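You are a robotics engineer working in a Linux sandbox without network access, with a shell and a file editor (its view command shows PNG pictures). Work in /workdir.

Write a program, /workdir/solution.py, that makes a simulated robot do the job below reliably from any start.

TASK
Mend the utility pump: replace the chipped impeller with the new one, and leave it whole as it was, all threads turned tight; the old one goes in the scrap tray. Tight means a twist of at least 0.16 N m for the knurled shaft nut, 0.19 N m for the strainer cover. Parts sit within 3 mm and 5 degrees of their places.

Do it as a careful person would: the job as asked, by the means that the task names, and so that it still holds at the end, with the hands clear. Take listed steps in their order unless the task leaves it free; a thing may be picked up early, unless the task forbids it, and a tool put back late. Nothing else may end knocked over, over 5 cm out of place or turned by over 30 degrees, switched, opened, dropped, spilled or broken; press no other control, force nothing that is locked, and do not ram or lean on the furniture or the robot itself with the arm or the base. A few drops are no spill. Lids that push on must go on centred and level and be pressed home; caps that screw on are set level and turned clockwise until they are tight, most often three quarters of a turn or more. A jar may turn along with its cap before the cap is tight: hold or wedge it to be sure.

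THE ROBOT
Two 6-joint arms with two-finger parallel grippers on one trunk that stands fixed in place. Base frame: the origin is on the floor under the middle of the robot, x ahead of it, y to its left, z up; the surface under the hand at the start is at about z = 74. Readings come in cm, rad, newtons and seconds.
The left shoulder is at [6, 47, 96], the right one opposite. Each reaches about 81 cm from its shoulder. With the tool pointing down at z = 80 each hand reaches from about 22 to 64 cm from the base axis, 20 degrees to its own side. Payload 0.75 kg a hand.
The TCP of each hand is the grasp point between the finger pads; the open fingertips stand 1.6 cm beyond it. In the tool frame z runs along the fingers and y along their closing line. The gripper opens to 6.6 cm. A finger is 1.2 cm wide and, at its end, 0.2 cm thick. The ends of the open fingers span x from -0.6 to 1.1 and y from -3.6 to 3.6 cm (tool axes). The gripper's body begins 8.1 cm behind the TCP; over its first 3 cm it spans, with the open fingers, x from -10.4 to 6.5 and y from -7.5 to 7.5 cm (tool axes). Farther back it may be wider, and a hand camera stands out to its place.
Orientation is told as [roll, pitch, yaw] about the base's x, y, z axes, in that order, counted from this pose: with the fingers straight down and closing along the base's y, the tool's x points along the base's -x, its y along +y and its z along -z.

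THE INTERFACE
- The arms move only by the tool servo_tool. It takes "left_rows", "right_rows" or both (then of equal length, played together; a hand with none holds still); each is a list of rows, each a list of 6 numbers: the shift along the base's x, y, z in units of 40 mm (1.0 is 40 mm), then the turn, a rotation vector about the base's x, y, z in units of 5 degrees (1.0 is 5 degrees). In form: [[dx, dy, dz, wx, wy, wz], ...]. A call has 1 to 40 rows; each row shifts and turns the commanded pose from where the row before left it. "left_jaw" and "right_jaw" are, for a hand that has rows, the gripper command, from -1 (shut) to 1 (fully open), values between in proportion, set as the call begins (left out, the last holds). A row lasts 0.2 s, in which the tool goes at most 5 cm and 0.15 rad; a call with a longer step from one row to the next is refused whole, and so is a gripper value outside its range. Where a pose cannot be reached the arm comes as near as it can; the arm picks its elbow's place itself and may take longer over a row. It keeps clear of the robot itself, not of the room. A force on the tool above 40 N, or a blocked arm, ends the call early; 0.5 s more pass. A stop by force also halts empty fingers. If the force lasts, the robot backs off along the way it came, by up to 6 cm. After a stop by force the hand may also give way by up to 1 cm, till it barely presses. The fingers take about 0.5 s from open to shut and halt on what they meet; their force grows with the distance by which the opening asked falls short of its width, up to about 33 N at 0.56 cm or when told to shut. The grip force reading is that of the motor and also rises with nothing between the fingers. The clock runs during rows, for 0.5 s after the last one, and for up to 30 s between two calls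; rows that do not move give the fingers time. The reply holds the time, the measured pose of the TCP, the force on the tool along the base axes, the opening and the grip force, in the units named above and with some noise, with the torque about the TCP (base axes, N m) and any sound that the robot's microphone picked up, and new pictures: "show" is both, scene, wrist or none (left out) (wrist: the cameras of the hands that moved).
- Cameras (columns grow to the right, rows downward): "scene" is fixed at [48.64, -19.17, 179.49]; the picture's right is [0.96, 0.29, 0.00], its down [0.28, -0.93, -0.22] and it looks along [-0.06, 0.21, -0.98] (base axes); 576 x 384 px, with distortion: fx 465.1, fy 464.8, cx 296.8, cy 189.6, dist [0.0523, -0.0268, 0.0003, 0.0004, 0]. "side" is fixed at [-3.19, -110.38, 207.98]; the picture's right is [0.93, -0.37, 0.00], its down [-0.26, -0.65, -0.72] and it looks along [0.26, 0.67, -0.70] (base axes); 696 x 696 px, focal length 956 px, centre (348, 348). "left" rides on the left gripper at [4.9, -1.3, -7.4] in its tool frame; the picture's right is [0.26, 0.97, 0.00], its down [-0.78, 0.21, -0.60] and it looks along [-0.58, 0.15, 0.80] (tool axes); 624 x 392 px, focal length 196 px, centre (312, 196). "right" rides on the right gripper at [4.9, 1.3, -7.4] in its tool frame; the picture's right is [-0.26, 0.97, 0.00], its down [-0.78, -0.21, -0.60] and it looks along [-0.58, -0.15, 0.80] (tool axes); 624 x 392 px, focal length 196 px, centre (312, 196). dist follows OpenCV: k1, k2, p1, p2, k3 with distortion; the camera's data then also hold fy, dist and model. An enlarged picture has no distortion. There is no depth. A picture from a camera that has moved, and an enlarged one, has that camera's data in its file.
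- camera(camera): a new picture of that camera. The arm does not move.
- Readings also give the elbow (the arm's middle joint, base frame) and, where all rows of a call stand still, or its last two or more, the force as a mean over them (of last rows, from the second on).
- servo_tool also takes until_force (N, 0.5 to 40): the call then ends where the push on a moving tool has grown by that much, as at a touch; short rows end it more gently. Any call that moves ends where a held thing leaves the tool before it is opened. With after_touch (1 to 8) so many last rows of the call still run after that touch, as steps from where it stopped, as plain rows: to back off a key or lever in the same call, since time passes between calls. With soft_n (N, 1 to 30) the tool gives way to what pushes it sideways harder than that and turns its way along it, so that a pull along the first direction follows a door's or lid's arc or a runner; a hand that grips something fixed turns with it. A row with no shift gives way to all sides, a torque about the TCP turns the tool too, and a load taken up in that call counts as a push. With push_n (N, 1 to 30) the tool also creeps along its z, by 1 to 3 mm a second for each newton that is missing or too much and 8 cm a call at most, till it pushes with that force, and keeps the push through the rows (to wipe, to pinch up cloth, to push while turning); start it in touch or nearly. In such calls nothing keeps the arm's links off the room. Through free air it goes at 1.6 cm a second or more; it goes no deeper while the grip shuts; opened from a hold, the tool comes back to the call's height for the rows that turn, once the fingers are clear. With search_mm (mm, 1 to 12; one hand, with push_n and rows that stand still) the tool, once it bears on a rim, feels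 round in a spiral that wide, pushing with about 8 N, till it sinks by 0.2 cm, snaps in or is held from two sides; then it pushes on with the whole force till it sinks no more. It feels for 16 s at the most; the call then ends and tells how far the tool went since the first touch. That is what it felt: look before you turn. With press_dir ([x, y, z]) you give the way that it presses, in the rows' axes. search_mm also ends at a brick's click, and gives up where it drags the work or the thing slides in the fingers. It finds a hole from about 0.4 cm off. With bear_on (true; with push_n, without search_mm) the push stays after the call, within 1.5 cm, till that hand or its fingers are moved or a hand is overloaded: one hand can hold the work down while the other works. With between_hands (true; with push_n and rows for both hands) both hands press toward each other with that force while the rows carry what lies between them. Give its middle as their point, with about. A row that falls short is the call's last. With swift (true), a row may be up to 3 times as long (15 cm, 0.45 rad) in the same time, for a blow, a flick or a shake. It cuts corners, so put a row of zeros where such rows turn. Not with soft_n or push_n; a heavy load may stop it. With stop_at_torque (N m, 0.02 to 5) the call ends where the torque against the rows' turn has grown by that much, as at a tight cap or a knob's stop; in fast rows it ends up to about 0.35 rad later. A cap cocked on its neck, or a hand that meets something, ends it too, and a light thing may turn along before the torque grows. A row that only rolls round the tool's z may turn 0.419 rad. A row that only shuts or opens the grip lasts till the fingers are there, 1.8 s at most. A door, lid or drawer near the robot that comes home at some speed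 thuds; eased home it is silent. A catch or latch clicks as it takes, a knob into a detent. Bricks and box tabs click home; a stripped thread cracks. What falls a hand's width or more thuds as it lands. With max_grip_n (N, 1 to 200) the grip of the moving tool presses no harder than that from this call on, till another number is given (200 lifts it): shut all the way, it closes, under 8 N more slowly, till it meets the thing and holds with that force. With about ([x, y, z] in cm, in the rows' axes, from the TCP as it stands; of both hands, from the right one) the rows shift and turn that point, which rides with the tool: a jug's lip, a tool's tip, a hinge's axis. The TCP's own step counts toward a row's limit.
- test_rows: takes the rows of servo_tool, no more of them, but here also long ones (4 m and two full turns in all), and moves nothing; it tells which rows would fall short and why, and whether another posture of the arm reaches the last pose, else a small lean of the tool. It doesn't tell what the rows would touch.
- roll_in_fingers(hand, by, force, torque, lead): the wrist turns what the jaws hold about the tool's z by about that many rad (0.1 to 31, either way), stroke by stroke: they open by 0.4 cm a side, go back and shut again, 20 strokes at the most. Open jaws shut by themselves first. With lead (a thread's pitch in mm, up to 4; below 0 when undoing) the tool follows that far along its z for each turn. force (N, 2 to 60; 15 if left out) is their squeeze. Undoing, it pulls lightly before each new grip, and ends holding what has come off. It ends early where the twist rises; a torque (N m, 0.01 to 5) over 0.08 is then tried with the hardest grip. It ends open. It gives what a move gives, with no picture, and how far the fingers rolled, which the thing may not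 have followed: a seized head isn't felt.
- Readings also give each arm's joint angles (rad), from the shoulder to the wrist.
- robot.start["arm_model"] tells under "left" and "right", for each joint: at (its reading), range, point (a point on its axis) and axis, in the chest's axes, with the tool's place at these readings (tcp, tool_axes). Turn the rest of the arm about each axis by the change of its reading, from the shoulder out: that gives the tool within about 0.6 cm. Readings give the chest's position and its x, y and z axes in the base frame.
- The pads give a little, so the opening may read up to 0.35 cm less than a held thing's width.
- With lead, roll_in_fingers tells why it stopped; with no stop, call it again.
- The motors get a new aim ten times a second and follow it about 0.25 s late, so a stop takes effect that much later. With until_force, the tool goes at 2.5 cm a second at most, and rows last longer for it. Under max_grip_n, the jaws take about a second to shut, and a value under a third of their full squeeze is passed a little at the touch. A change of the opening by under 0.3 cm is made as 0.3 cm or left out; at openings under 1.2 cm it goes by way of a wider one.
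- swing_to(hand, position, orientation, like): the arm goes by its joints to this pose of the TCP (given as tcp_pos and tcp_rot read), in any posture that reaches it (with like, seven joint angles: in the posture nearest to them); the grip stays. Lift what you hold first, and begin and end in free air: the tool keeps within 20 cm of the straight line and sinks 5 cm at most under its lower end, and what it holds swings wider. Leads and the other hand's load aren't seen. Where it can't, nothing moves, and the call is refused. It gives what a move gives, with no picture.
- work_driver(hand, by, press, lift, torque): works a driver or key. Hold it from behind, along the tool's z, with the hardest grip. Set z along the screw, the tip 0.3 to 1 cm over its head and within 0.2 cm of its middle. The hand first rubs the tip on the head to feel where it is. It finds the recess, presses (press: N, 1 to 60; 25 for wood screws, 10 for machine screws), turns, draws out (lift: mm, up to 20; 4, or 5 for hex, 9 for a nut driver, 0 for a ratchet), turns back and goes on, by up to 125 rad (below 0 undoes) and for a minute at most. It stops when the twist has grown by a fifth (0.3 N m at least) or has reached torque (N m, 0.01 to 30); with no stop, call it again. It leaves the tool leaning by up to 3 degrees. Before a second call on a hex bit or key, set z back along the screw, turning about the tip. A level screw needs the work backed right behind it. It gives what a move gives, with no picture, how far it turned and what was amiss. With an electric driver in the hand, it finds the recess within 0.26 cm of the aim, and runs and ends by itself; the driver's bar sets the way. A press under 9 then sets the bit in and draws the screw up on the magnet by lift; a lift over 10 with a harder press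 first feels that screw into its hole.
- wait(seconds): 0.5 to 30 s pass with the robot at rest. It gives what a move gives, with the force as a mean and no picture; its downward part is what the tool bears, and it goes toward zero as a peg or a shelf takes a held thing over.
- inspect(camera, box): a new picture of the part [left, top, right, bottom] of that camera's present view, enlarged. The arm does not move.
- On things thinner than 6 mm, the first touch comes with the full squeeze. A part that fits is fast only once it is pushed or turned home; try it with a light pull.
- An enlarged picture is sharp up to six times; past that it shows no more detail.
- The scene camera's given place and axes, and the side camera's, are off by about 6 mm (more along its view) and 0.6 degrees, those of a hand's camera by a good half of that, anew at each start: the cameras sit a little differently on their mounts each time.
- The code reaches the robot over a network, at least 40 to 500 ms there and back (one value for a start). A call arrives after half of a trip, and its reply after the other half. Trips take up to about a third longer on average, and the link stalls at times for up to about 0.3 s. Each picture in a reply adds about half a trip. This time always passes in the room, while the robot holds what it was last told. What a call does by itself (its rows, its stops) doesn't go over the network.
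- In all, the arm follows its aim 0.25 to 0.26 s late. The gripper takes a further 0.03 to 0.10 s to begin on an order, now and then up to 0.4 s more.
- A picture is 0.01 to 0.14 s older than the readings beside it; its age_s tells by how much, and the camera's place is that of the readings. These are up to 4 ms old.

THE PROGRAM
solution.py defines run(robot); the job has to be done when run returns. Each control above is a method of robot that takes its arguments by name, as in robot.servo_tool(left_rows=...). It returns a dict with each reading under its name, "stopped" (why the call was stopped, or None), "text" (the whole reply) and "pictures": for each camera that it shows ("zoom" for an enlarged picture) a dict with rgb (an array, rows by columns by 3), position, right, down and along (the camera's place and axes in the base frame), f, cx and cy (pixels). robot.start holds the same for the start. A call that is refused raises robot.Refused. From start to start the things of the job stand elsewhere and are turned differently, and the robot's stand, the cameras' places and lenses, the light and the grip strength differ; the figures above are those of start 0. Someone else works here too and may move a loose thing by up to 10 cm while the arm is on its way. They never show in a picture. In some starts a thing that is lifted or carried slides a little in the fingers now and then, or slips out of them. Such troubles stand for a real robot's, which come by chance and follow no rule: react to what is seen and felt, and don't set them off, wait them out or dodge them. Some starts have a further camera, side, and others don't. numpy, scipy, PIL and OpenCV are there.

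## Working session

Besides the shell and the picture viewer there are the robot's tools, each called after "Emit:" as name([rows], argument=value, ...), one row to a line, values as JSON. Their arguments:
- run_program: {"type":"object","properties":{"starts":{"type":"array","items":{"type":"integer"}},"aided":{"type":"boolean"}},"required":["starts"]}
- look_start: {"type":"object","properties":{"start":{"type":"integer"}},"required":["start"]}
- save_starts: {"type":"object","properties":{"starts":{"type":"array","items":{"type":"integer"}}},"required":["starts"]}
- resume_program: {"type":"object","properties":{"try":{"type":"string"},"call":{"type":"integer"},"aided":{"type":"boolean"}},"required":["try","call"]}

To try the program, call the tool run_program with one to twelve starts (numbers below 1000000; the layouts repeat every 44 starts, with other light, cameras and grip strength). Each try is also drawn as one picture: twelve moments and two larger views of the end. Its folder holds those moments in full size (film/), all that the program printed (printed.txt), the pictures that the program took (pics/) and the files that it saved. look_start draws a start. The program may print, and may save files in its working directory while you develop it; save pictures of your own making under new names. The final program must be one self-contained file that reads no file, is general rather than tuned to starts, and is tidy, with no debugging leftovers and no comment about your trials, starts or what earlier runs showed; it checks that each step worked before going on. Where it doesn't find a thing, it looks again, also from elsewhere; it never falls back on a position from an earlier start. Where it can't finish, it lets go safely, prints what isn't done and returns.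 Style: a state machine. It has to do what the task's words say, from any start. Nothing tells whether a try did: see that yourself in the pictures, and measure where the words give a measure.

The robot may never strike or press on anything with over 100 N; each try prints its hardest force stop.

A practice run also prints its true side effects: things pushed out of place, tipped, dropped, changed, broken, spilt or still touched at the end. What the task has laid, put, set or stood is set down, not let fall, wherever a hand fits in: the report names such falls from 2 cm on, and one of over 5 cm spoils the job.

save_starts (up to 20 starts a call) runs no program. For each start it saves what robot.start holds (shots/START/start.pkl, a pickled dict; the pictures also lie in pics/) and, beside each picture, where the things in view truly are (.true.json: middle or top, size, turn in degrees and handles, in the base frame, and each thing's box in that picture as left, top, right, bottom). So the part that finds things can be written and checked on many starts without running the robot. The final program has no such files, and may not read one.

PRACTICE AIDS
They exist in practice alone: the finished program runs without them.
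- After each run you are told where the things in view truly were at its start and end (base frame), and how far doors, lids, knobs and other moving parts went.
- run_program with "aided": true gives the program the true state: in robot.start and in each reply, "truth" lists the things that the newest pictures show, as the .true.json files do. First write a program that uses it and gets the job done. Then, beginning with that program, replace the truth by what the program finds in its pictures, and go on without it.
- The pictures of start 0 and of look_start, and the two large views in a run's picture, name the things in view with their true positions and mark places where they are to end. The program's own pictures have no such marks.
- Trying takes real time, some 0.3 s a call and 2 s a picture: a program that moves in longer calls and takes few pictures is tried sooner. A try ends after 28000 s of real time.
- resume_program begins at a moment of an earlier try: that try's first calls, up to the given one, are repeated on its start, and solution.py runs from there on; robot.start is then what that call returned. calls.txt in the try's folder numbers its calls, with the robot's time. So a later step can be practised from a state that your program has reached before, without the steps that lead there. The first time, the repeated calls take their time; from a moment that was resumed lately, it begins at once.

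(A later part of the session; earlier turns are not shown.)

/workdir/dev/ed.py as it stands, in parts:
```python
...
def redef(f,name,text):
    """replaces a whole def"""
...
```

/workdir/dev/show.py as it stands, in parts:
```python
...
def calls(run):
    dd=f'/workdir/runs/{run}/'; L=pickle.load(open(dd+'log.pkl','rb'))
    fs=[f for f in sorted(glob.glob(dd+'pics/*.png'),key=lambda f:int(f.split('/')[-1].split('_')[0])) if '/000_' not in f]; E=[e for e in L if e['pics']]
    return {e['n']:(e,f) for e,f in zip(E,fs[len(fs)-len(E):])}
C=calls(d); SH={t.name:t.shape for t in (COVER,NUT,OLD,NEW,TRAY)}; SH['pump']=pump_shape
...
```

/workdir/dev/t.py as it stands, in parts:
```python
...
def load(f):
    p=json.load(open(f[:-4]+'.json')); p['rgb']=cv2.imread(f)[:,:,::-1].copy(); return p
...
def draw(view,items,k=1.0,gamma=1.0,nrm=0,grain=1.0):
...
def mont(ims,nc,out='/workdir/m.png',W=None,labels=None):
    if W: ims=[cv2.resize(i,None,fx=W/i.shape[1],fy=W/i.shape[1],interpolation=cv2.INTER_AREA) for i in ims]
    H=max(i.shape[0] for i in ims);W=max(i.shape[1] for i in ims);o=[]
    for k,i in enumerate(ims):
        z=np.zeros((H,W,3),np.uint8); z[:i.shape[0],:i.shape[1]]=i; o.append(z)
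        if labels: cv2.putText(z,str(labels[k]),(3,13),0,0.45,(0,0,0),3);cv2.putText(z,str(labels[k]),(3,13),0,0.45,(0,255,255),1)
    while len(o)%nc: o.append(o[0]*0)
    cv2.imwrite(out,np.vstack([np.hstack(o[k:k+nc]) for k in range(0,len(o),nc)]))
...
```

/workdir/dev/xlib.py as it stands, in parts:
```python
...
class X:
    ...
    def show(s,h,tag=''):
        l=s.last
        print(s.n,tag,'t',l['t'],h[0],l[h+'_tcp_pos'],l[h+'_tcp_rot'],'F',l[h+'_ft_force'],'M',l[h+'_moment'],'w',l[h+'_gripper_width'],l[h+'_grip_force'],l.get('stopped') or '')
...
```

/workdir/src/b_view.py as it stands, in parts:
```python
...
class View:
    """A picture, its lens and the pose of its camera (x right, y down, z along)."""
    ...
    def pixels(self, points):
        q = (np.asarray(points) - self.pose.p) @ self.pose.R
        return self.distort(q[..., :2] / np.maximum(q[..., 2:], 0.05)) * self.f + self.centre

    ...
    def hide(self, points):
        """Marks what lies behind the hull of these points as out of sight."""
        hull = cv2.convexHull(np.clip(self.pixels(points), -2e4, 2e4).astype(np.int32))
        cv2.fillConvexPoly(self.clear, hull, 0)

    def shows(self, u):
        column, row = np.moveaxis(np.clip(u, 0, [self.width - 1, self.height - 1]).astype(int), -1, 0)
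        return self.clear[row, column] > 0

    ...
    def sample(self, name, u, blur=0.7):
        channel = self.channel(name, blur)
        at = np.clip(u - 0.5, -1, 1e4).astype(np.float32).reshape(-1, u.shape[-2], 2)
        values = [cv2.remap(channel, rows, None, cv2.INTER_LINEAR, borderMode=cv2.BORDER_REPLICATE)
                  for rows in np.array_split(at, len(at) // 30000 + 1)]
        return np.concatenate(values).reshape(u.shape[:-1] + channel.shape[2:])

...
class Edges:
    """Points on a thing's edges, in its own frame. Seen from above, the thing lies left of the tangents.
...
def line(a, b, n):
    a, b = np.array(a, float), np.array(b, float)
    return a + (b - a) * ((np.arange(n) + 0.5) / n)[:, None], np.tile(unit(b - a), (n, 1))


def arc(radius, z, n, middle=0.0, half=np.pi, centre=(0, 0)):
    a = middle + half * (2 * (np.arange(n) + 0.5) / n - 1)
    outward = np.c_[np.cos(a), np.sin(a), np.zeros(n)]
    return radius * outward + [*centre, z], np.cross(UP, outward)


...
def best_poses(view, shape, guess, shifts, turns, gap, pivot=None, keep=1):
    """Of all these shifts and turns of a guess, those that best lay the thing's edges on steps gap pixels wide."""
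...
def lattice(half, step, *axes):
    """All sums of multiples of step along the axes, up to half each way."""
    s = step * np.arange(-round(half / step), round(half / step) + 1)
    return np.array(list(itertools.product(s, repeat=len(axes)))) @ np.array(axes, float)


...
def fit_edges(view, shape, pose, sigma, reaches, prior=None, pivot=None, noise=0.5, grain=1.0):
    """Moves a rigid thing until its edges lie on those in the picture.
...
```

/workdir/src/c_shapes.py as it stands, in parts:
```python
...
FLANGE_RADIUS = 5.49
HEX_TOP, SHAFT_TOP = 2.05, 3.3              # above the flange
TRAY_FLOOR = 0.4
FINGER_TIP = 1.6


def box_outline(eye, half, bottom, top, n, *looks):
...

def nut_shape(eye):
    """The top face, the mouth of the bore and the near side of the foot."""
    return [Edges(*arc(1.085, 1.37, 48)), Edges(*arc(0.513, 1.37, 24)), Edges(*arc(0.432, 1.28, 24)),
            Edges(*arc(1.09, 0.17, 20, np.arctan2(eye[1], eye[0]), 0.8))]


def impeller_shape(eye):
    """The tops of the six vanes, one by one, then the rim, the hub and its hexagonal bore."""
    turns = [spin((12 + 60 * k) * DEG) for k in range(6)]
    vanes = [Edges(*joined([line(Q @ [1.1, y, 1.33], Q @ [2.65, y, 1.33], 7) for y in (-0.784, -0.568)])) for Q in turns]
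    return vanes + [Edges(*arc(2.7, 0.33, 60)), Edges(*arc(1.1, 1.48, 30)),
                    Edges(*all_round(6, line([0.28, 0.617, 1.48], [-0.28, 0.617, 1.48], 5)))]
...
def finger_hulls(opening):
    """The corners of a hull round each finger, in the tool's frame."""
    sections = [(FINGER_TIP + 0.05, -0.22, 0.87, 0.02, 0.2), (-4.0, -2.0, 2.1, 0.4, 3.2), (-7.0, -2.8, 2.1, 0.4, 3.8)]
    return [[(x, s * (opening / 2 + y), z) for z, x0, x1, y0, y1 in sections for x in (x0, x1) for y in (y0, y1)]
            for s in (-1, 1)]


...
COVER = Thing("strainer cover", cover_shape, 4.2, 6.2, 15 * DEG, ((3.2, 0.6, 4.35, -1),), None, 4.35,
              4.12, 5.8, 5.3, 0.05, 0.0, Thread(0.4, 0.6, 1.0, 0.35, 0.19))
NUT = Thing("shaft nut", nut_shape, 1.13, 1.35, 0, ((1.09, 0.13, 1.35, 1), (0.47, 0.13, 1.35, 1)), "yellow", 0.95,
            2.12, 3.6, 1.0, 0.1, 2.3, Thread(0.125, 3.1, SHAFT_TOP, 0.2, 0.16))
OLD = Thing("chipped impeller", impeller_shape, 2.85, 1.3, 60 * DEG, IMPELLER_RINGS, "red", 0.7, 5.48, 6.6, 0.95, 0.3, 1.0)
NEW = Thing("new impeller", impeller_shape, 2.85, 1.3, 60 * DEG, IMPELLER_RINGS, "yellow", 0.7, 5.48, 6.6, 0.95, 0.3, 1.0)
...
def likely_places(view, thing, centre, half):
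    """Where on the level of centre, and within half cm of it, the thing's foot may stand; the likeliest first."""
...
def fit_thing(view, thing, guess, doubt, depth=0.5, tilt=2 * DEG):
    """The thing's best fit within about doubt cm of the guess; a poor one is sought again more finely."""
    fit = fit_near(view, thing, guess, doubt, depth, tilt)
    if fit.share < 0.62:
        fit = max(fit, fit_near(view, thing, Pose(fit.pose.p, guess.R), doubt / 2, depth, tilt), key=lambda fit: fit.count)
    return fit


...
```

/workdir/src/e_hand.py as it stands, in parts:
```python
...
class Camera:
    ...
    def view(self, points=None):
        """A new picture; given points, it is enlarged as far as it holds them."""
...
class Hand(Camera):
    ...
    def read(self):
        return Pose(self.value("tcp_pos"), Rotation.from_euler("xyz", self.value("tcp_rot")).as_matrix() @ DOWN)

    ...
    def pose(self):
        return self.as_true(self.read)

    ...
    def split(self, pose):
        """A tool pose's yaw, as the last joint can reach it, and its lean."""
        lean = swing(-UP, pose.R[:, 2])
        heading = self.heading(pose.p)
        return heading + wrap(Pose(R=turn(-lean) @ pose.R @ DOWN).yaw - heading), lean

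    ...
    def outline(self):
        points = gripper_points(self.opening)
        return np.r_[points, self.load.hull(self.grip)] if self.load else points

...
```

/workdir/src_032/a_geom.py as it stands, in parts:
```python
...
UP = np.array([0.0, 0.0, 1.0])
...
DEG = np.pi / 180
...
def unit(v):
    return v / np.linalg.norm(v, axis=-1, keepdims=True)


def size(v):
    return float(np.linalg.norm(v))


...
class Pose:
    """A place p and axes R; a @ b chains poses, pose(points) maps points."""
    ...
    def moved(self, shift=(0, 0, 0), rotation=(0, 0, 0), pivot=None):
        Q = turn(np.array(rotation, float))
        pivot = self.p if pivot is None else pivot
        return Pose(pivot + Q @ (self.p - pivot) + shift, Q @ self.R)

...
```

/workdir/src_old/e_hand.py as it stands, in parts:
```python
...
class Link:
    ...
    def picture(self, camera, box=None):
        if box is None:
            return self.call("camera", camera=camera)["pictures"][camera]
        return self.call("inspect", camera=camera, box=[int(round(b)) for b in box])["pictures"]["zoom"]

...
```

View /workdir/m.png

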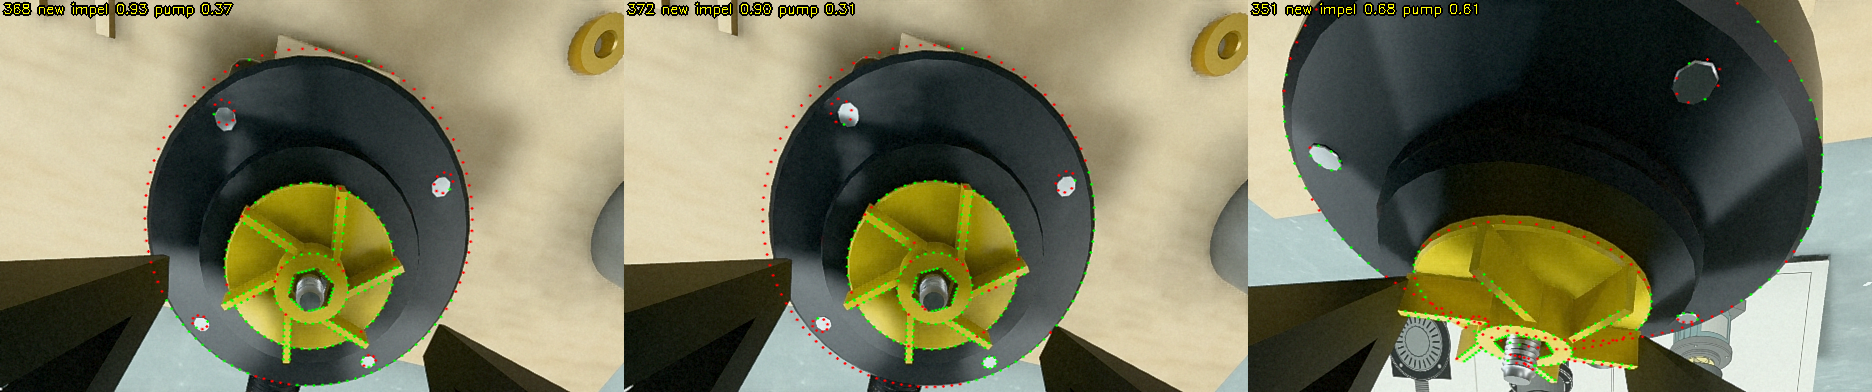

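```bash
cd /workdir; cp -r src src_042; cat > /tmp/e1.py <<'EOF'
import sys; sys.path.insert(0,'dev'); from ed import *
redef('s','fit_pump','''
def fit_pump(view, guess, doubt):
    shifts, gap = search_shifts(view, guess.p, FLANGE_RADIUS, doubt, 0.6)
    start, = best_poses(view, pump_shape, guess, shifts, [np.zeros(3)], gap)
    return fit_edges(view, pump_shape, start, [doubt, doubt, 0.4, 0.3 * DEG, 0.3 * DEG, 3 * DEG], [7, 5, 3, 2, 2], guess)
''')
redef('s','fit_near','''
def search_shifts(view, middle, radius, doubt, depth):
    """The shifts to try for a thing of this radius, across the line of sight and along it, and their gap in pixels."""
    scale, ray = view.scale(middle), middle - view.pose.p
    step = max(doubt / 7, 0.7 / scale)
    shifts = lattice(doubt, step, *view.pose.R.T[:2])[:, None] + lattice(depth, step * size(ray) / radius, unit(ray))
    return shifts.reshape(-1, 3), max(1.5, 0.7 * step * scale)


def fit_near(view, thing, guess, doubt, depth, tilt):
    middle = guess([0, 0, thing.face])
    shifts, gap = search_shifts(view, middle, thing.radius, doubt, depth)
    yaws = np.arange(-0.5, 0.5, 1 / 15) * thing.period if thing.period else [0.0]
    starts = best_poses(view, thing.shape, guess, shifts, [guess.R[:, 2] * yaw for yaw in yaws], gap, middle, keep=4)
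    fits = [fit_edges(view, thing.shape, start, [doubt, doubt, depth, tilt, tilt, 0.3], [7, 5, 3, 2, 2], start, middle,
                      grain=max(1.0, round(view.scale(middle) / 40, 1))) for start in starts]
    return max(fits, key=lambda fit: fit.count)
''')
EOF
python3 /tmp/e1.py; cat > dev/a40.py <<'EOF'
# refit the pump in all logged pictures of runs, compare with the logged fits
import sys
runs=sys.argv[1:]; sys.argv=['x',runs[0]]; __name__='x'
exec(open('/workdir/dev/show.py').read())
for r in runs:
    d=sorted(glob.glob(f'/workdir/runs/{r}*'))[0].split('/')[-1]; C=calls(d); out=[]
    for n,(e,f) in C.items():
        fs=e.get('fits',[])
        if fs and fs[-1][0]=='pump':
            v=View(load(f),Pose(*e['vpose'])); tool=Pose(*e['tool'])
            for hull in finger_hulls(e['r'][e['side']+'_gripper_width']): v.hide(tool(hull))
            b=max(fs[:-1],key=lambda x:x[3]); th={t.name:t for t in (COVER,NUT,OLD,NEW)}[b[0]]; v.hide(th.hull(Pose(b[1],b[2]),0.1))
            x=fs[-1]; t0=time.time(); fit=fit_pump(v,Pose(x[4],x[5]),0.7)
            out.append((n,x[3],fit.share,size(fit.pose.p-x[1]),time.time()-t0))
    o=np.array(out); print(d,len(o),'old',np.percentile(o[:,1],[0,5,50]).round(2),'new',np.percentile(o[:,2],[0,5,50]).round(2),'t',o[:,4].mean().round(2),[tuple(x[:4].round(2)) for x in o if x[3]>0.06 or x[2]<0.55])
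EOF
python3 dev/a40.py 042_start106 042_start101 042_start105 039_start100 039_start88 039_start93 2>&1 | sed 's/np.float64//g' | cut -c1-600
```

```text
042_start106 48 old [0.31 0.62 0.89] new [0.64 0.78 0.9 ] t 0.03 [((368.0), (0.37), (0.93), (0.2)), ((372.0), (0.31), (0.93), (0.26))]
042_start101 45 old [0.75 0.78 0.85] new [0.75 0.78 0.85] t 0.03 []
042_start105 45 old [0.8 0.8 0.9] new [0.8 0.8 0.9] t 0.03 []
039_start100 38 old [0.84 0.86 0.9 ] new [0.84 0.86 0.9 ] t 0.03 []
039_start88 37 old [0.81 0.81 0.9 ] new [0.81 0.81 0.9 ] t 0.03 []
039_start93 37 old [0.8  0.8  0.89] new [0.8  0.8  0.89] t 0.03 []
```

```bash
cd /workdir; cat dev/a34.py; sed -n 120,135p runs/042_start104/trace.txt | cut -c1-200; sed -n 330,350p runs/042_start104/trace.txt | cut -c1-200; grep -c "" runs/038_start45/trace.txt; grep -n "SETBACK" runs/038_start45/trace.txt runs/038_start55/trace.txt | head
```

```text
import sys
exec(open('/workdir/dev/show.py').read().split("d=sorted")[0])
exec("def calls"+open('/workdir/dev/show.py').read().split("def calls")[1].split("C=calls")[0])
def best(run,p,n0,k=3,half=7):
    C=calls(run); out=[]
    for n,(e,f) in C.items():
        if n<=n0 or 'vpose' not in e: continue
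        v=View(load(f),Pose(*e['vpose'])); u=v.pixels(p)
        if (p-v.pose.p)@v.pose.R[:,2]>3 and v.shows(u) and 20<u[0]<v.width-20 and 20<u[1]<v.height-20: out.append((v.scale(p),n,e['side'],v,u))
    res=[]
    for side in ('scene','side','left','right'):
        o=sorted([x for x in out if x[2]==side],key=lambda x:-x[0])[:1 if side in('scene','side') else k]
        for s,n,_,v,u in o:
            r=int(half*s); im=cv2.getRectSubPix(v.rgb[:,:,::-1].astype(np.uint8).copy(),(2*r,2*r),tuple(map(float,u))); res.append((cv2.resize(im,(300,300),interpolation=cv2.INTER_CUBIC),f'{run[-3:]} {n} {side} {s:.0f}px/cm'))
    return res
R=best('042_start188',np.array([31.9,-52.6,77.7]),530,2,9)+best('041_start132',np.array([26.9,4.4,76.1]),165,2,5)+best('042_start104',np.array([32.7,25,76.5]),406,3,2.5)
mont([r[0] for r in R],6,labels=[r[1] for r in R])
144 t296 STATE park nut real 304
144 t296    free_spot [0] ([33.84 26.36 75.4 ], -4.52)  
145 t301   STOP stopped in row 20 (left hand): the held thing left the tool; the commanded pose is now the measured one
145 t301   SOUND heard: thud
145 t301    go [1] stopped in row 20 (left hand): the held thing left the tool; the commanded pose is now the measured one l [37.1  22.15 96.38] y-27 [-0.7  0.8] F[-3.  3. -1.] Mz0.01 w0.0 | [33.8, 7.
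145 t301 SETBACK the shaft nut has left the fingers
145 t301 STATE park nut real 310
146 t304    go [1]  l [33.07 25.81 88.64] y-38 [-19.  -23.1] F[ 6. -5. -2.] Mz0.17 w6.58 
147 t304     fit_board [25 29 19 10] d[ 0.11 -0.32 -0.38] [-1.3  0.5 -0.1] err[0.3 0.3 0.2]
149 t304     fit_thing shaft nut [33.75  8.43 75.13] y-2 t0.5 [26  3  2  0] sh0.27 | [33.8, 7.8, 76.0] [75.4, 76.6] y167.0 t0
150 t304     fit_thing shaft nut [44.74 11.7  74.15] y0 t0.2 [ 6 12  7  0] sh0.22 | [33.8, 7.8, 76.0] [75.4, 76.6] y167.0 t0
151 t304     fit_thing shaft nut [38.98 17.2  73.88] y1 t0.2 [19 13  9  7] sh0.41 | [33.8, 7.8, 76.0] [75.4, 76.6] y167.0 t0
152 t304     fit_thing shaft nut [34.28  7.1  75.28] y2 t1.6 [47 18 15 19] sh0.85 | [33.8, 7.8, 76.0] [75.4, 76.6] y167.0 t0
153 t311    go [1]  l [34.07  7.75 89.3 ] y-25 [ -7.7 -18.6] F[-6. 10. -1.] Mz-0.18 w3.58 
154 t312    go [1]  l [34.31  7.2  82.37] y-25 [ -8.5 -19. ] F[ 1. -2.  4.] Mz-0.03 w3.58 
154 t312    level [0]  l [34.31  7.2  82.37] y-25 [ -8.5 -19. ] F[ 1. -2.  4.] Mz-0.03 w3.58 
397 t736    settle [3] True l [33.45 26.49 79.2 ] y23 [ 0.  -0.3] F[ 1. -2.  4.] Mz0.12 w3.57 
398 t736     fit_thing shaft nut [33.42 26.39 75.11] y-0 t0.3 [47 19 16 20] sh0.88 | [33.0, 27.1, 76.0] [75.4, 76.6] y178.0 t0
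398 t736    level [0]  l [33.45 26.49 79.2 ] y23 [ 0.  -0.3] F[ 1. -2.  4.] Mz0.12 w3.57 
404 t746    settle [6] True l [33.54 26.43 76.97] y23 [0.5 0.2] F[-6.  5.  2.] Mz-0.05 w3.57 
405 t748    grab [1] True l [33.57 26.41 76.98] y23 [0.5 0.2] F[-4.  4.  2.] Mz-0.09 w2.16 | [33.0, 27.1, 76.0] [75.4, 76.6] y178.0 t0
406 t750   STOP stopped in row 5 (left hand): the held thing left the tool; the commanded pose is now the measured one
406 t750 SETBACK the shaft nut has left the fingers
406 t750 STATE re-lay nut real 816
407 t752    go [1]  l [32.97 26.91 84.6 ] y23 [1.8 2. ] F[-0.  0. -6.] Mz-0.03 w6.58 
408 t753    go [1]  l [34.59 27.75 88.75] y23 [0.9 1.1] F[-2.  0. -6.] Mz0.13 w6.58 
409 t753     fit_board [14 28 20  0] d[-0.05 -0.04  0.02] [-0.1  0.1  0. ] err[0.6 0.4 0.2]
411 t753     fit_thing shaft nut [32.79 25.01 72.63] y0 t0.4 [22 14  5  6] sh0.41 | [32.3, 25.6, 76.5] [75.4, 77.6] y153.0 t90
412 t753     fit_thing shaft nut [37.81 37.11 75.58] y-1 t0.3 [13  7  5  7] sh0.28 | [32.3, 25.6, 76.5] [75.4, 77.6] y153.0 t90
413 t753     fit_thing shaft nut [40.89 19.86 73.57] y-5 t0.7 [18  7  8 12] sh0.39 | [32.3, 25.6, 76.5] [75.4, 77.6] y153.0 t90
414 t753     fit_thing shaft nut [32.63 24.95 73.89] y-0 t2.2 [21 10  9 11] sh0.44 | [32.3, 25.6, 76.5] [75.4, 77.6] y153.0 t90
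415 t753     fit_thing shaft nut [42.21 19.68 71.89] y1 t0.3 [14  4 11  6] sh0.30 | [32.3, 25.6, 76.5] [75.4, 77.6] y153.0 t90
416 t753     fit_thing shaft nut [38.53 17.92 73.43] y-6 t0.5 [17  7  6 11] sh0.35 | [32.3, 25.6, 76.5] [75.4, 77.6] y153.0 t90
418 t753     fit_tilted shaft nut [32.49 24.38 74.91] y-1 t31.8 [26 11 14 11] sh0.53 | [32.3, 25.6, 76.5] [75.4, 77.6] y153.0 t90
419 t753     fit_tilted shaft nut [42.31 33.13 75.08] y0 t9.6 [14  9  7 10] sh0.34 | [32.3, 25.6, 76.5] [75.4, 77.6] y153.0 t90
420 t753     fit_tilted shaft nut [40.19 19.93 76.85] y4 t37.3 [20  6  5 10] sh0.35 | [32.3, 25.6, 76.5] [75.4, 77.6] y153.0 t90
421 t753     fit_tilted shaft nut [32.78 24.82 73.55] y2 t33.7 [22  8 13 14] sh0.49 | [32.3, 25.6, 76.5] [75.4, 77.6] y153.0 t90
457
runs/038_start45/trace.txt:49:58 t94 SETBACK the strainer cover has left the fingers
runs/038_start45/trace.txt:142:169 t297 SETBACK the shaft nut has left the fingers
runs/038_start45/trace.txt:165:194 t302 SETBACK no hand can get at the shaft nut
runs/038_start45/trace.txt:174:201 t324 SETBACK the shaft nut isn't where it was
runs/038_start45/trace.txt:252:290 t380 SETBACK the shaft nut can't be seen from close by
runs/038_start45/trace.txt:353:404 t485 SETBACK the shaft nut is nowhere to be seen
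runs/038_start45/trace.txt:456:520 t584 SETBACK the shaft nut is nowhere to be seen
runs/038_start55/trace.txt:38:44 t74 SETBACK the strainer cover has left the fingers
runs/038_start55/trace.txt:131:142 t265 SETBACK the shaft nut has left the fingers
runs/038_start55/trace.txt:255:283 t383 SETBACK the shaft nut is nowhere to be seen
```

```bash
cd /workdir; cat > dev/a41.py <<'EOF'
import sys
exec(open('/workdir/dev/show.py').read().split("d=sorted")[0])
exec("def calls"+open('/workdir/dev/show.py').read().split("def calls")[1].split("C=calls")[0])
def toppled_views(run,n0,least=12):
    C=calls(run); out=[]
    for n,(e,f) in C.items():
        t=[t for t in e['r'].get('truth',[]) if 'knurled' in t['name']]
        if n<=n0 or 'vpose' not in e or not t or t[0].get('tilt',0)<60: continue
        p=np.array(t[0]['centre'],float); v=View(load(f),Pose(*e['vpose'])); u=v.pixels(p)
        if (p-v.pose.p)@v.pose.R[:,2]>3 and v.shows(u) and v.scale(p)>least and 30<u[0]<v.width-30 and 30<u[1]<v.height-30: out.append((n,e,v,p,t[0]))
    return out
if __name__=='__main__':
    R=[]
    for run,n0 in (('042_start104',406),('038_start45',169),('038_start55',142)):
        o=toppled_views(run,n0); print(run,len(o),o[0][4] if o else None); seen=[]
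        for n,e,v,p,t in sorted(o,key=lambda x:-x[2].scale(x[3])):
            if any(size(v.pose.p-q)<3 for q in seen): continue
            seen.append(v.pose.p); s=v.scale(p); u=v.pixels(p); r=int(3*s)
            im=cv2.getRectSubPix(v.rgb[:,:,::-1].astype(np.uint8).copy(),(2*r,2*r),tuple(map(float,u))); R.append((cv2.resize(im,(310,310),interpolation=cv2.INTER_CUBIC),f'{run[-3:]} {n} {e["side"]} {s:.0f}px/cm'))
    mont([r[0] for r in R][:18],6,labels=[r[1] for r in R][:18])
EOF
python3 dev/a41.py
```

```text
042_start104 142 {'name': 'knurled shaft nut', 'centre': [32.3, 25.6, 76.5], 'size': [2.3, 2.2, 1.2], 'yaw': 153.0, 'tilt': 90, 'foot_top_z': [75.4, 77.6]}
038_start45 23 {'name': 'knurled shaft nut', 'centre': [41.1, 25.6, 76.5], 'size': [2.3, 2.2, 1.2], 'yaw': 23.0, 'tilt': 90, 'foot_top_z': [75.1, 77.9]}
038_start55 18 {'name': 'knurled shaft nut', 'centre': [30.5, 12.9, 75.1], 'size': [2.3, 2.2, 1.2], 'yaw': 137.0, 'tilt': 90, 'foot_top_z': [73.7, 76.5]}
```

View /workdir/m.png

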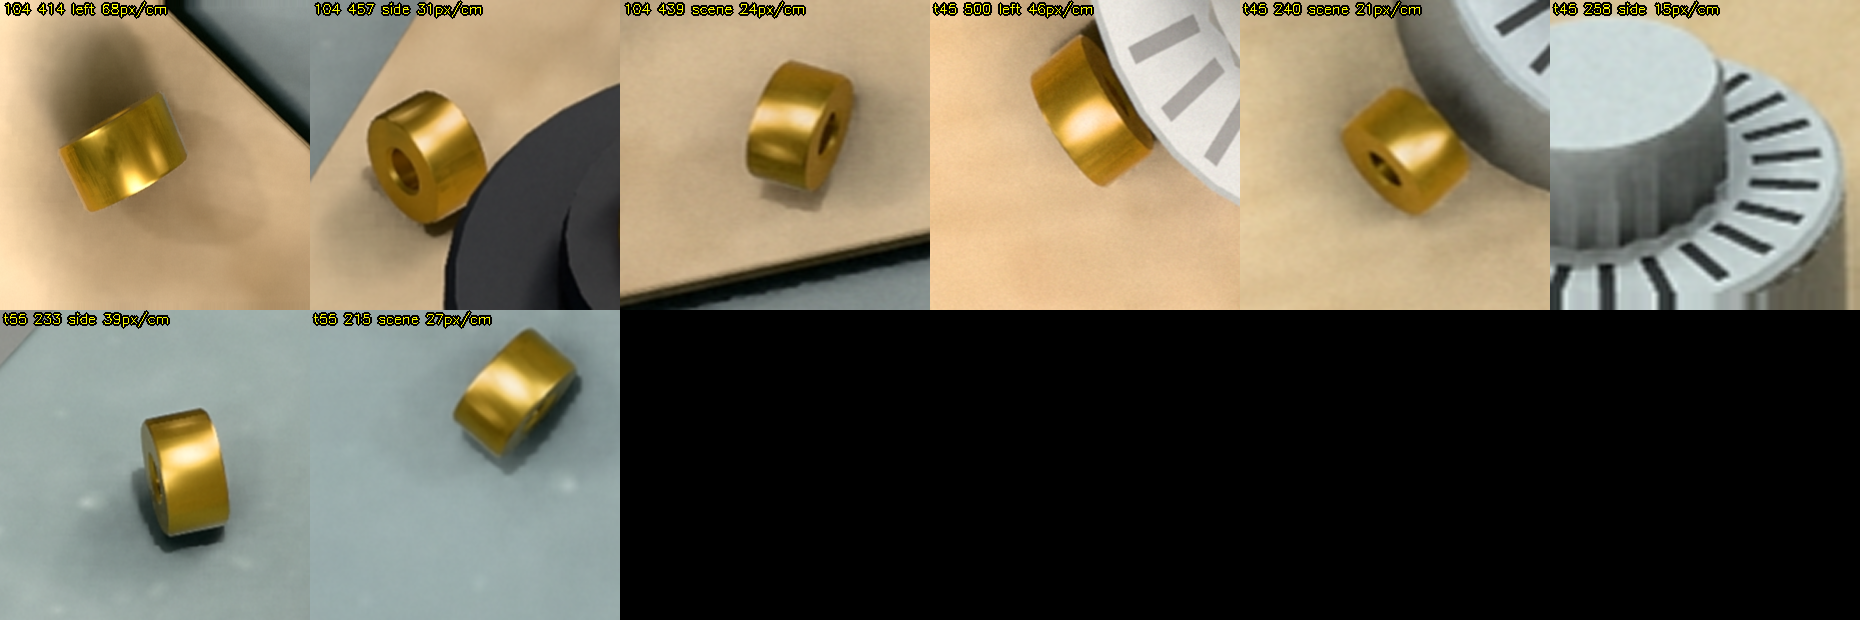

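```bash
cd /workdir; python3 - <<'EOF'
exec(open('dev/t.py').read())
s=start(0); m=s['arm_model']['left']
for k in range(7): print(k,m['at'][k],m['range'][k],m['point'][k],m['axis'][k])
print(m['tcp'])
import glob
J=[]
for d in sorted(glob.glob('runs/039*'))+sorted(glob.glob('runs/04[12]*')):
    try: L=pickle.load(open(d+'/log.pkl','rb'))
    except Exception: continue
    for e in L:
        for h in('left','right'): J.append(e['r'][h+'_joint angles'])
J=np.array(J); print(J.min(0),J.max(0))
EOF
```

```text
0 0.8971 [-3.05433, 3.05433] [6.0, 47.0, -4.8] [0.0, 0.0, -1.0]
1 0.24993 [-1.81514, 1.22173] [6.0, 47.0, 0.0] [0.7816, 0.6238, 0.0]
2 0.00017 [0.0, 0.0] [6.0, 47.0, 0.0] [0.0, 0.0, 0.0]
3 1.30603 [0.03491, 3.10669] [14.23, 36.69, 27.6] [0.7816, 0.6238, 0.0]
4 0.00035 [-3.05433, 3.05433] [26.7, 21.06, 27.89] [-0.6237, 0.7815, -0.0149]
5 1.60727 [-1.8326, 2.19911] [32.94, 13.25, 28.04] [0.7816, 0.6238, -0.0004]
6 0.89361 [-3.05433, 3.05433] [32.8, 13.42, 17.57] [0.0137, -0.0166, 0.9998]
[32.67, 13.58, 8.07]
[-0.227 -0.45   0.     0.213 -0.829  0.115 -2.864] [1.379 1.134 0.    2.662 1.011 1.915 2.894]
```

```bash
cd /workdir; cat > /tmp/e2.py <<'EOF'
import sys; sys.path.insert(0,'dev'); from ed import *
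redef('s','nut_shape','''
def nut_shape(eye):
    """The top face, the mouth of the bore and the near side of the foot; seen from the side, the outline."""
    near = np.arctan2(eye[1], eye[0])
    if eye[2] > 0.4 * size(eye[:2]):
        return [Edges(*arc(1.085, 1.37, 48)), Edges(*arc(0.513, 1.37, 24)), Edges(*arc(0.432, 1.28, 24)),
                Edges(*arc(1.09, 0.17, 20, near, 0.8))]
    ends = [arc(1.1, z, 36, near + np.pi * faces_eye, 1.4) for z, faces_eye in ((0.17, eye[2] < 0.17), (1.37, eye[2] > 1.37))]
    sides = [line(point + UP * 0.25, point + UP * 1.29, 18) for point in arc(1.1, 0, 2, near)[0]]
    return [Edges(*part) for part in ends + sides]
''')
sub('s','''TRAY_FLOOR = 0.4
''','''TRAY_FLOOR = 0.4
NUT_MIDDLE = np.array([0.0, 0.0, 0.77])
TOPPLED = 60 * DEG                          # a nut tilted further than this lies on its side
''')
redef('s','fit_tilted','''
def first_good(fits, share):
    """The best of these fits, as soon as so great a share of its edges agrees with the picture."""
    best = None
    for fit in fits:
        best = fit if best is None or fit.count > best.count else best
        if best.share > share:
            break
    return best


def fit_tilted(view, thing, guess, doubt, depth):
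    """The best fit of a thing that may lie tilted any way, or on its side if it is the nut."""
    rounds = [(1e-3, 1), (16 * DEG, 6), (32 * DEG, 10)] + [(90 * DEG, 16)] * (thing is NUT)
    starts = [guess.moved(rotation=tilt, pivot=guess([0, 0, thing.face])) for angle, n in rounds for tilt in arc(angle, 0, n)[0]]
    return first_good((fit_near(view, thing, start, doubt, depth, 10 * DEG) for start in starts), 0.75)
''')
EOF
python3 /tmp/e2.py; cat > dev/a42.py <<'EOF'
__name__='x'; exec(open('/workdir/dev/a41.py').read())
R=[]
for run,n0 in (('042_start104',406),('038_start45',169),('038_start55',142)):
    o=toppled_views(run,n0); seen=[]
    for n,e,v,p,t in sorted(o,key=lambda x:-x[2].scale(x[3])):
        if any(size(v.pose.p-q)<3 for q in seen): continue
        seen.append(v.pose.p); foot=p-UP*1.1
        pl=likely_places(v,NUT,foot,2.5)
        if not pl: print(run,n,'no place'); continue
        g=Pose(min(pl,key=lambda q:size(q-foot))); t0=time.time(); f=fit_tilted(v,NUT,g,0.64,1.5); f0=fit_thing(v,NUT,g,0.64,1.5)
        ax=f.pose.R[:,2]; print(run,n,e['side'],f.pose(NUT_MIDDLE),p,'tilt %.0f az %.0f'%(f.pose.tilt/DEG,np.arctan2(ax[1],ax[0])/DEG),t['yaw'],f.agree,'%.2f level %.2f'%(f.share,f0.share),'%.1fs'%(time.time()-t0))
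        s=v.scale(p); k=310/(6*s); im=draw(v,[(nut_shape,f.pose)],k); u=v.pixels(p)*k
        R.append((cv2.getRectSubPix(im,(310,310),tuple(map(float,u))),f'{run[-3:]} {n} {f.share:.2f}'))
mont([r[0] for r in R][:18],4,labels=[r[1] for r in R][:18])
EOF
python3 dev/a42.py
```

```text
042_start104 414 left [32.832 25.155 75.317] [32.3 25.6 76.5] tilt 91 az -117 153.0 [36 28 18 17] 0.92 level 0.41 1.2s
042_start104 457 side [31.611 25.387 76.333] [32.3 25.6 76.5] tilt 90 az -118 153.0 [39 22 18 20] 0.85 level 0.41 1.0s
042_start104 439 scene [32.797 25.101 76.193] [32.3 25.6 76.5] tilt 91 az -117 153.0 [35 36 18 17] 0.98 level 0.30 1.0s
038_start45 500 left [40.472 25.935 76.278] [41.1 25.6 76.5] tilt 89 az 112 23.0 [36 13 18 18] 0.79 level 0.38 0.9s
038_start45 240 scene [41.044 25.977 76.029] [41.1 25.6 76.5] tilt 89 az 113 23.0 [36 31 18 18] 0.95 level 0.40 0.7s
038_start45 258 side [40.257 24.309 75.975] [41.1 25.6 76.5] tilt 88 az -50 23.0 [19 26 18 18] 0.75 level 0.54 1.3s
038_start55 233 side [31.233 12.868 75.346] [30.5 12.9 75.1] tilt 90 az -133 137.0 [28 27  9 18] 0.76 level 0.36 1.0s
038_start55 215 scene [31.441 12.326 75.072] [30.5 12.9 75.1] tilt 91 az 133 137.0 [ 9 19 18  0] 0.43 level 0.30 1.3s
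```

View /workdir/m.png

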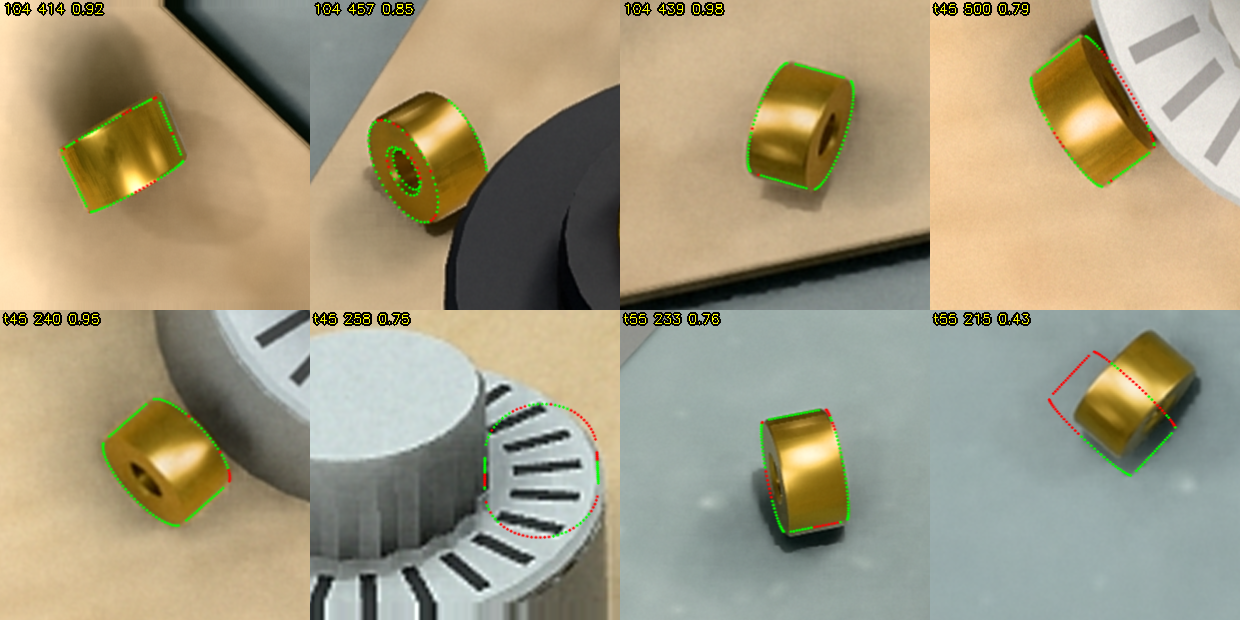

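```bash
cd /workdir; cat > dev/a43.py <<'EOF'
__name__='x'; exec(open('/workdir/dev/a41.py').read())
T=[];F=[]
for d in sorted(glob.glob('runs/039*'))+sorted(glob.glob('runs/04[12]*'))+['runs/038_start45','runs/038_start55']:
    run=d.split('/')[-1]
    try: C=calls(run)
    except Exception: continue
    k=0
    for n,(e,f) in C.items():
        fs=[x for x in e.get('fits',[]) if x[0]=='shaft nut' and x[3]>0.5]
        t=[t for t in e['r'].get('truth',[]) if 'knurled' in t['name']]
        if not fs or 'vpose' not in e: continue
        v=View(load(f),Pose(*e['vpose']))
        for x in fs:
            P=Pose(x[1],x[2]); u=v.pixels(P(arc(0.67*1.13,0.4,40)[0])); y=v.sample('yellow',u)
            true=bool(t) and size((P.p-np.array(t[0]['centre']))[:2])<2.6
            (T if true else F).append((np.median(y),np.percentile(y,75),x[3],n,run[-3:]))
for nm,A in(('true',T),('false',F)):
    a=np.array([x[:3] for x in A]); print(nm,len(a)); print(np.percentile(a,[0,1,5,25,50,75,95,100],axis=0).T)
print(sorted(T)[:8]); print(sorted(F,key=lambda x:-x[2])[:20])
EOF
python3 dev/a43.py | sed 's/np.float..//g' | cut -c1-1500
```

```text
true 723
[[0.14  0.31  0.604 0.691 0.717 0.732 0.753 0.808]
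 [0.159 0.49  0.682 0.725 0.743 0.759 0.784 0.831]
 [0.534 0.647 0.681 0.741 0.784 0.841 0.89  0.948]]
false 52
[[-0.013  0.021  0.055  0.345  0.554  0.775  0.803  0.807]
 [ 0.006  0.035  0.062  0.396  0.572  0.8    0.828  0.842]
 [ 0.509  0.509  0.509  0.526  0.578  0.647  0.698  0.741]]
[((0.13954385), (0.15946303), (0.7413793103448276), 357, '105'), ((0.17887102), (0.23061788), (0.646551724137931), 302, 't96'), ((0.18650551), (0.20163487), (0.6896551724137931), 306, 't92'), ((0.21927229), (0.34520316), (0.7068965517241379), 374, '106'), ((0.24431312), (0.38617563), (0.6896551724137931), 356, '106'), ((0.2533499), (0.42354545), (0.7155172413793104), 378, '106'), ((0.2619475), (0.48556995), (0.75), 301, '100'), ((0.3038351), (0.50584847), (0.7068965517241379), 411, '106')]
[((0.3522315), (0.3639176), (0.7413793103448276), 331, 't55'), ((0.37776864), (0.39888364), (0.7068965517241379), 160, 't55'), ((0.7519869), (0.7922715), (0.6982758620689655), 432, 't45'), ((0.32235497), (0.34403983), (0.6982758620689655), 190, 't55'), ((0.7525845), (0.7942462), (0.6810344827586207), 225, 't45'), ((0.7559184), (0.79358613), (0.6810344827586207), 317, 't45'), ((0.43625256), (0.45360267), (0.6637931034482759), 187, 't45'), ((0.800634), (0.81362426), (0.6637931034482759), 205, 't45'), ((0.8038785), (0.8112048), (0.6637931034482759), 285, 't45'), ((0.7812356), (0.7925946), (0.6637931034482759), 425, 't45'), ((0.3686332), (0.38471806), (0.6637931034482759), 301, 't55'), ((0.4370465), (0.45227888), (0.646551724137931), 173, 't45'), ((0.7851114), (0.79366374), (0.646551724137931), 219, 't45'), ((0.7992559), (0.8155536), (0.646551724137931), 409, 't45'), ((0.79423803), (0.8066863), (0.646551724137931), 416, 't45'), ((0.80174726), (0.8081189), (0.6293103448275862), 211, 't45'), ((0.8062197), (0.8168323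), (0.6293103448275862), 279, 't45'), ((0.38581073), (0.39441437), (0.6293103448275862), 146, 't55'), ((0.31685898), (0.3591944), (0.6293103448275862), 176, 't55'), ((0.351497), (0.38103583), (0.6293103448275862), 317, 't55')]
```

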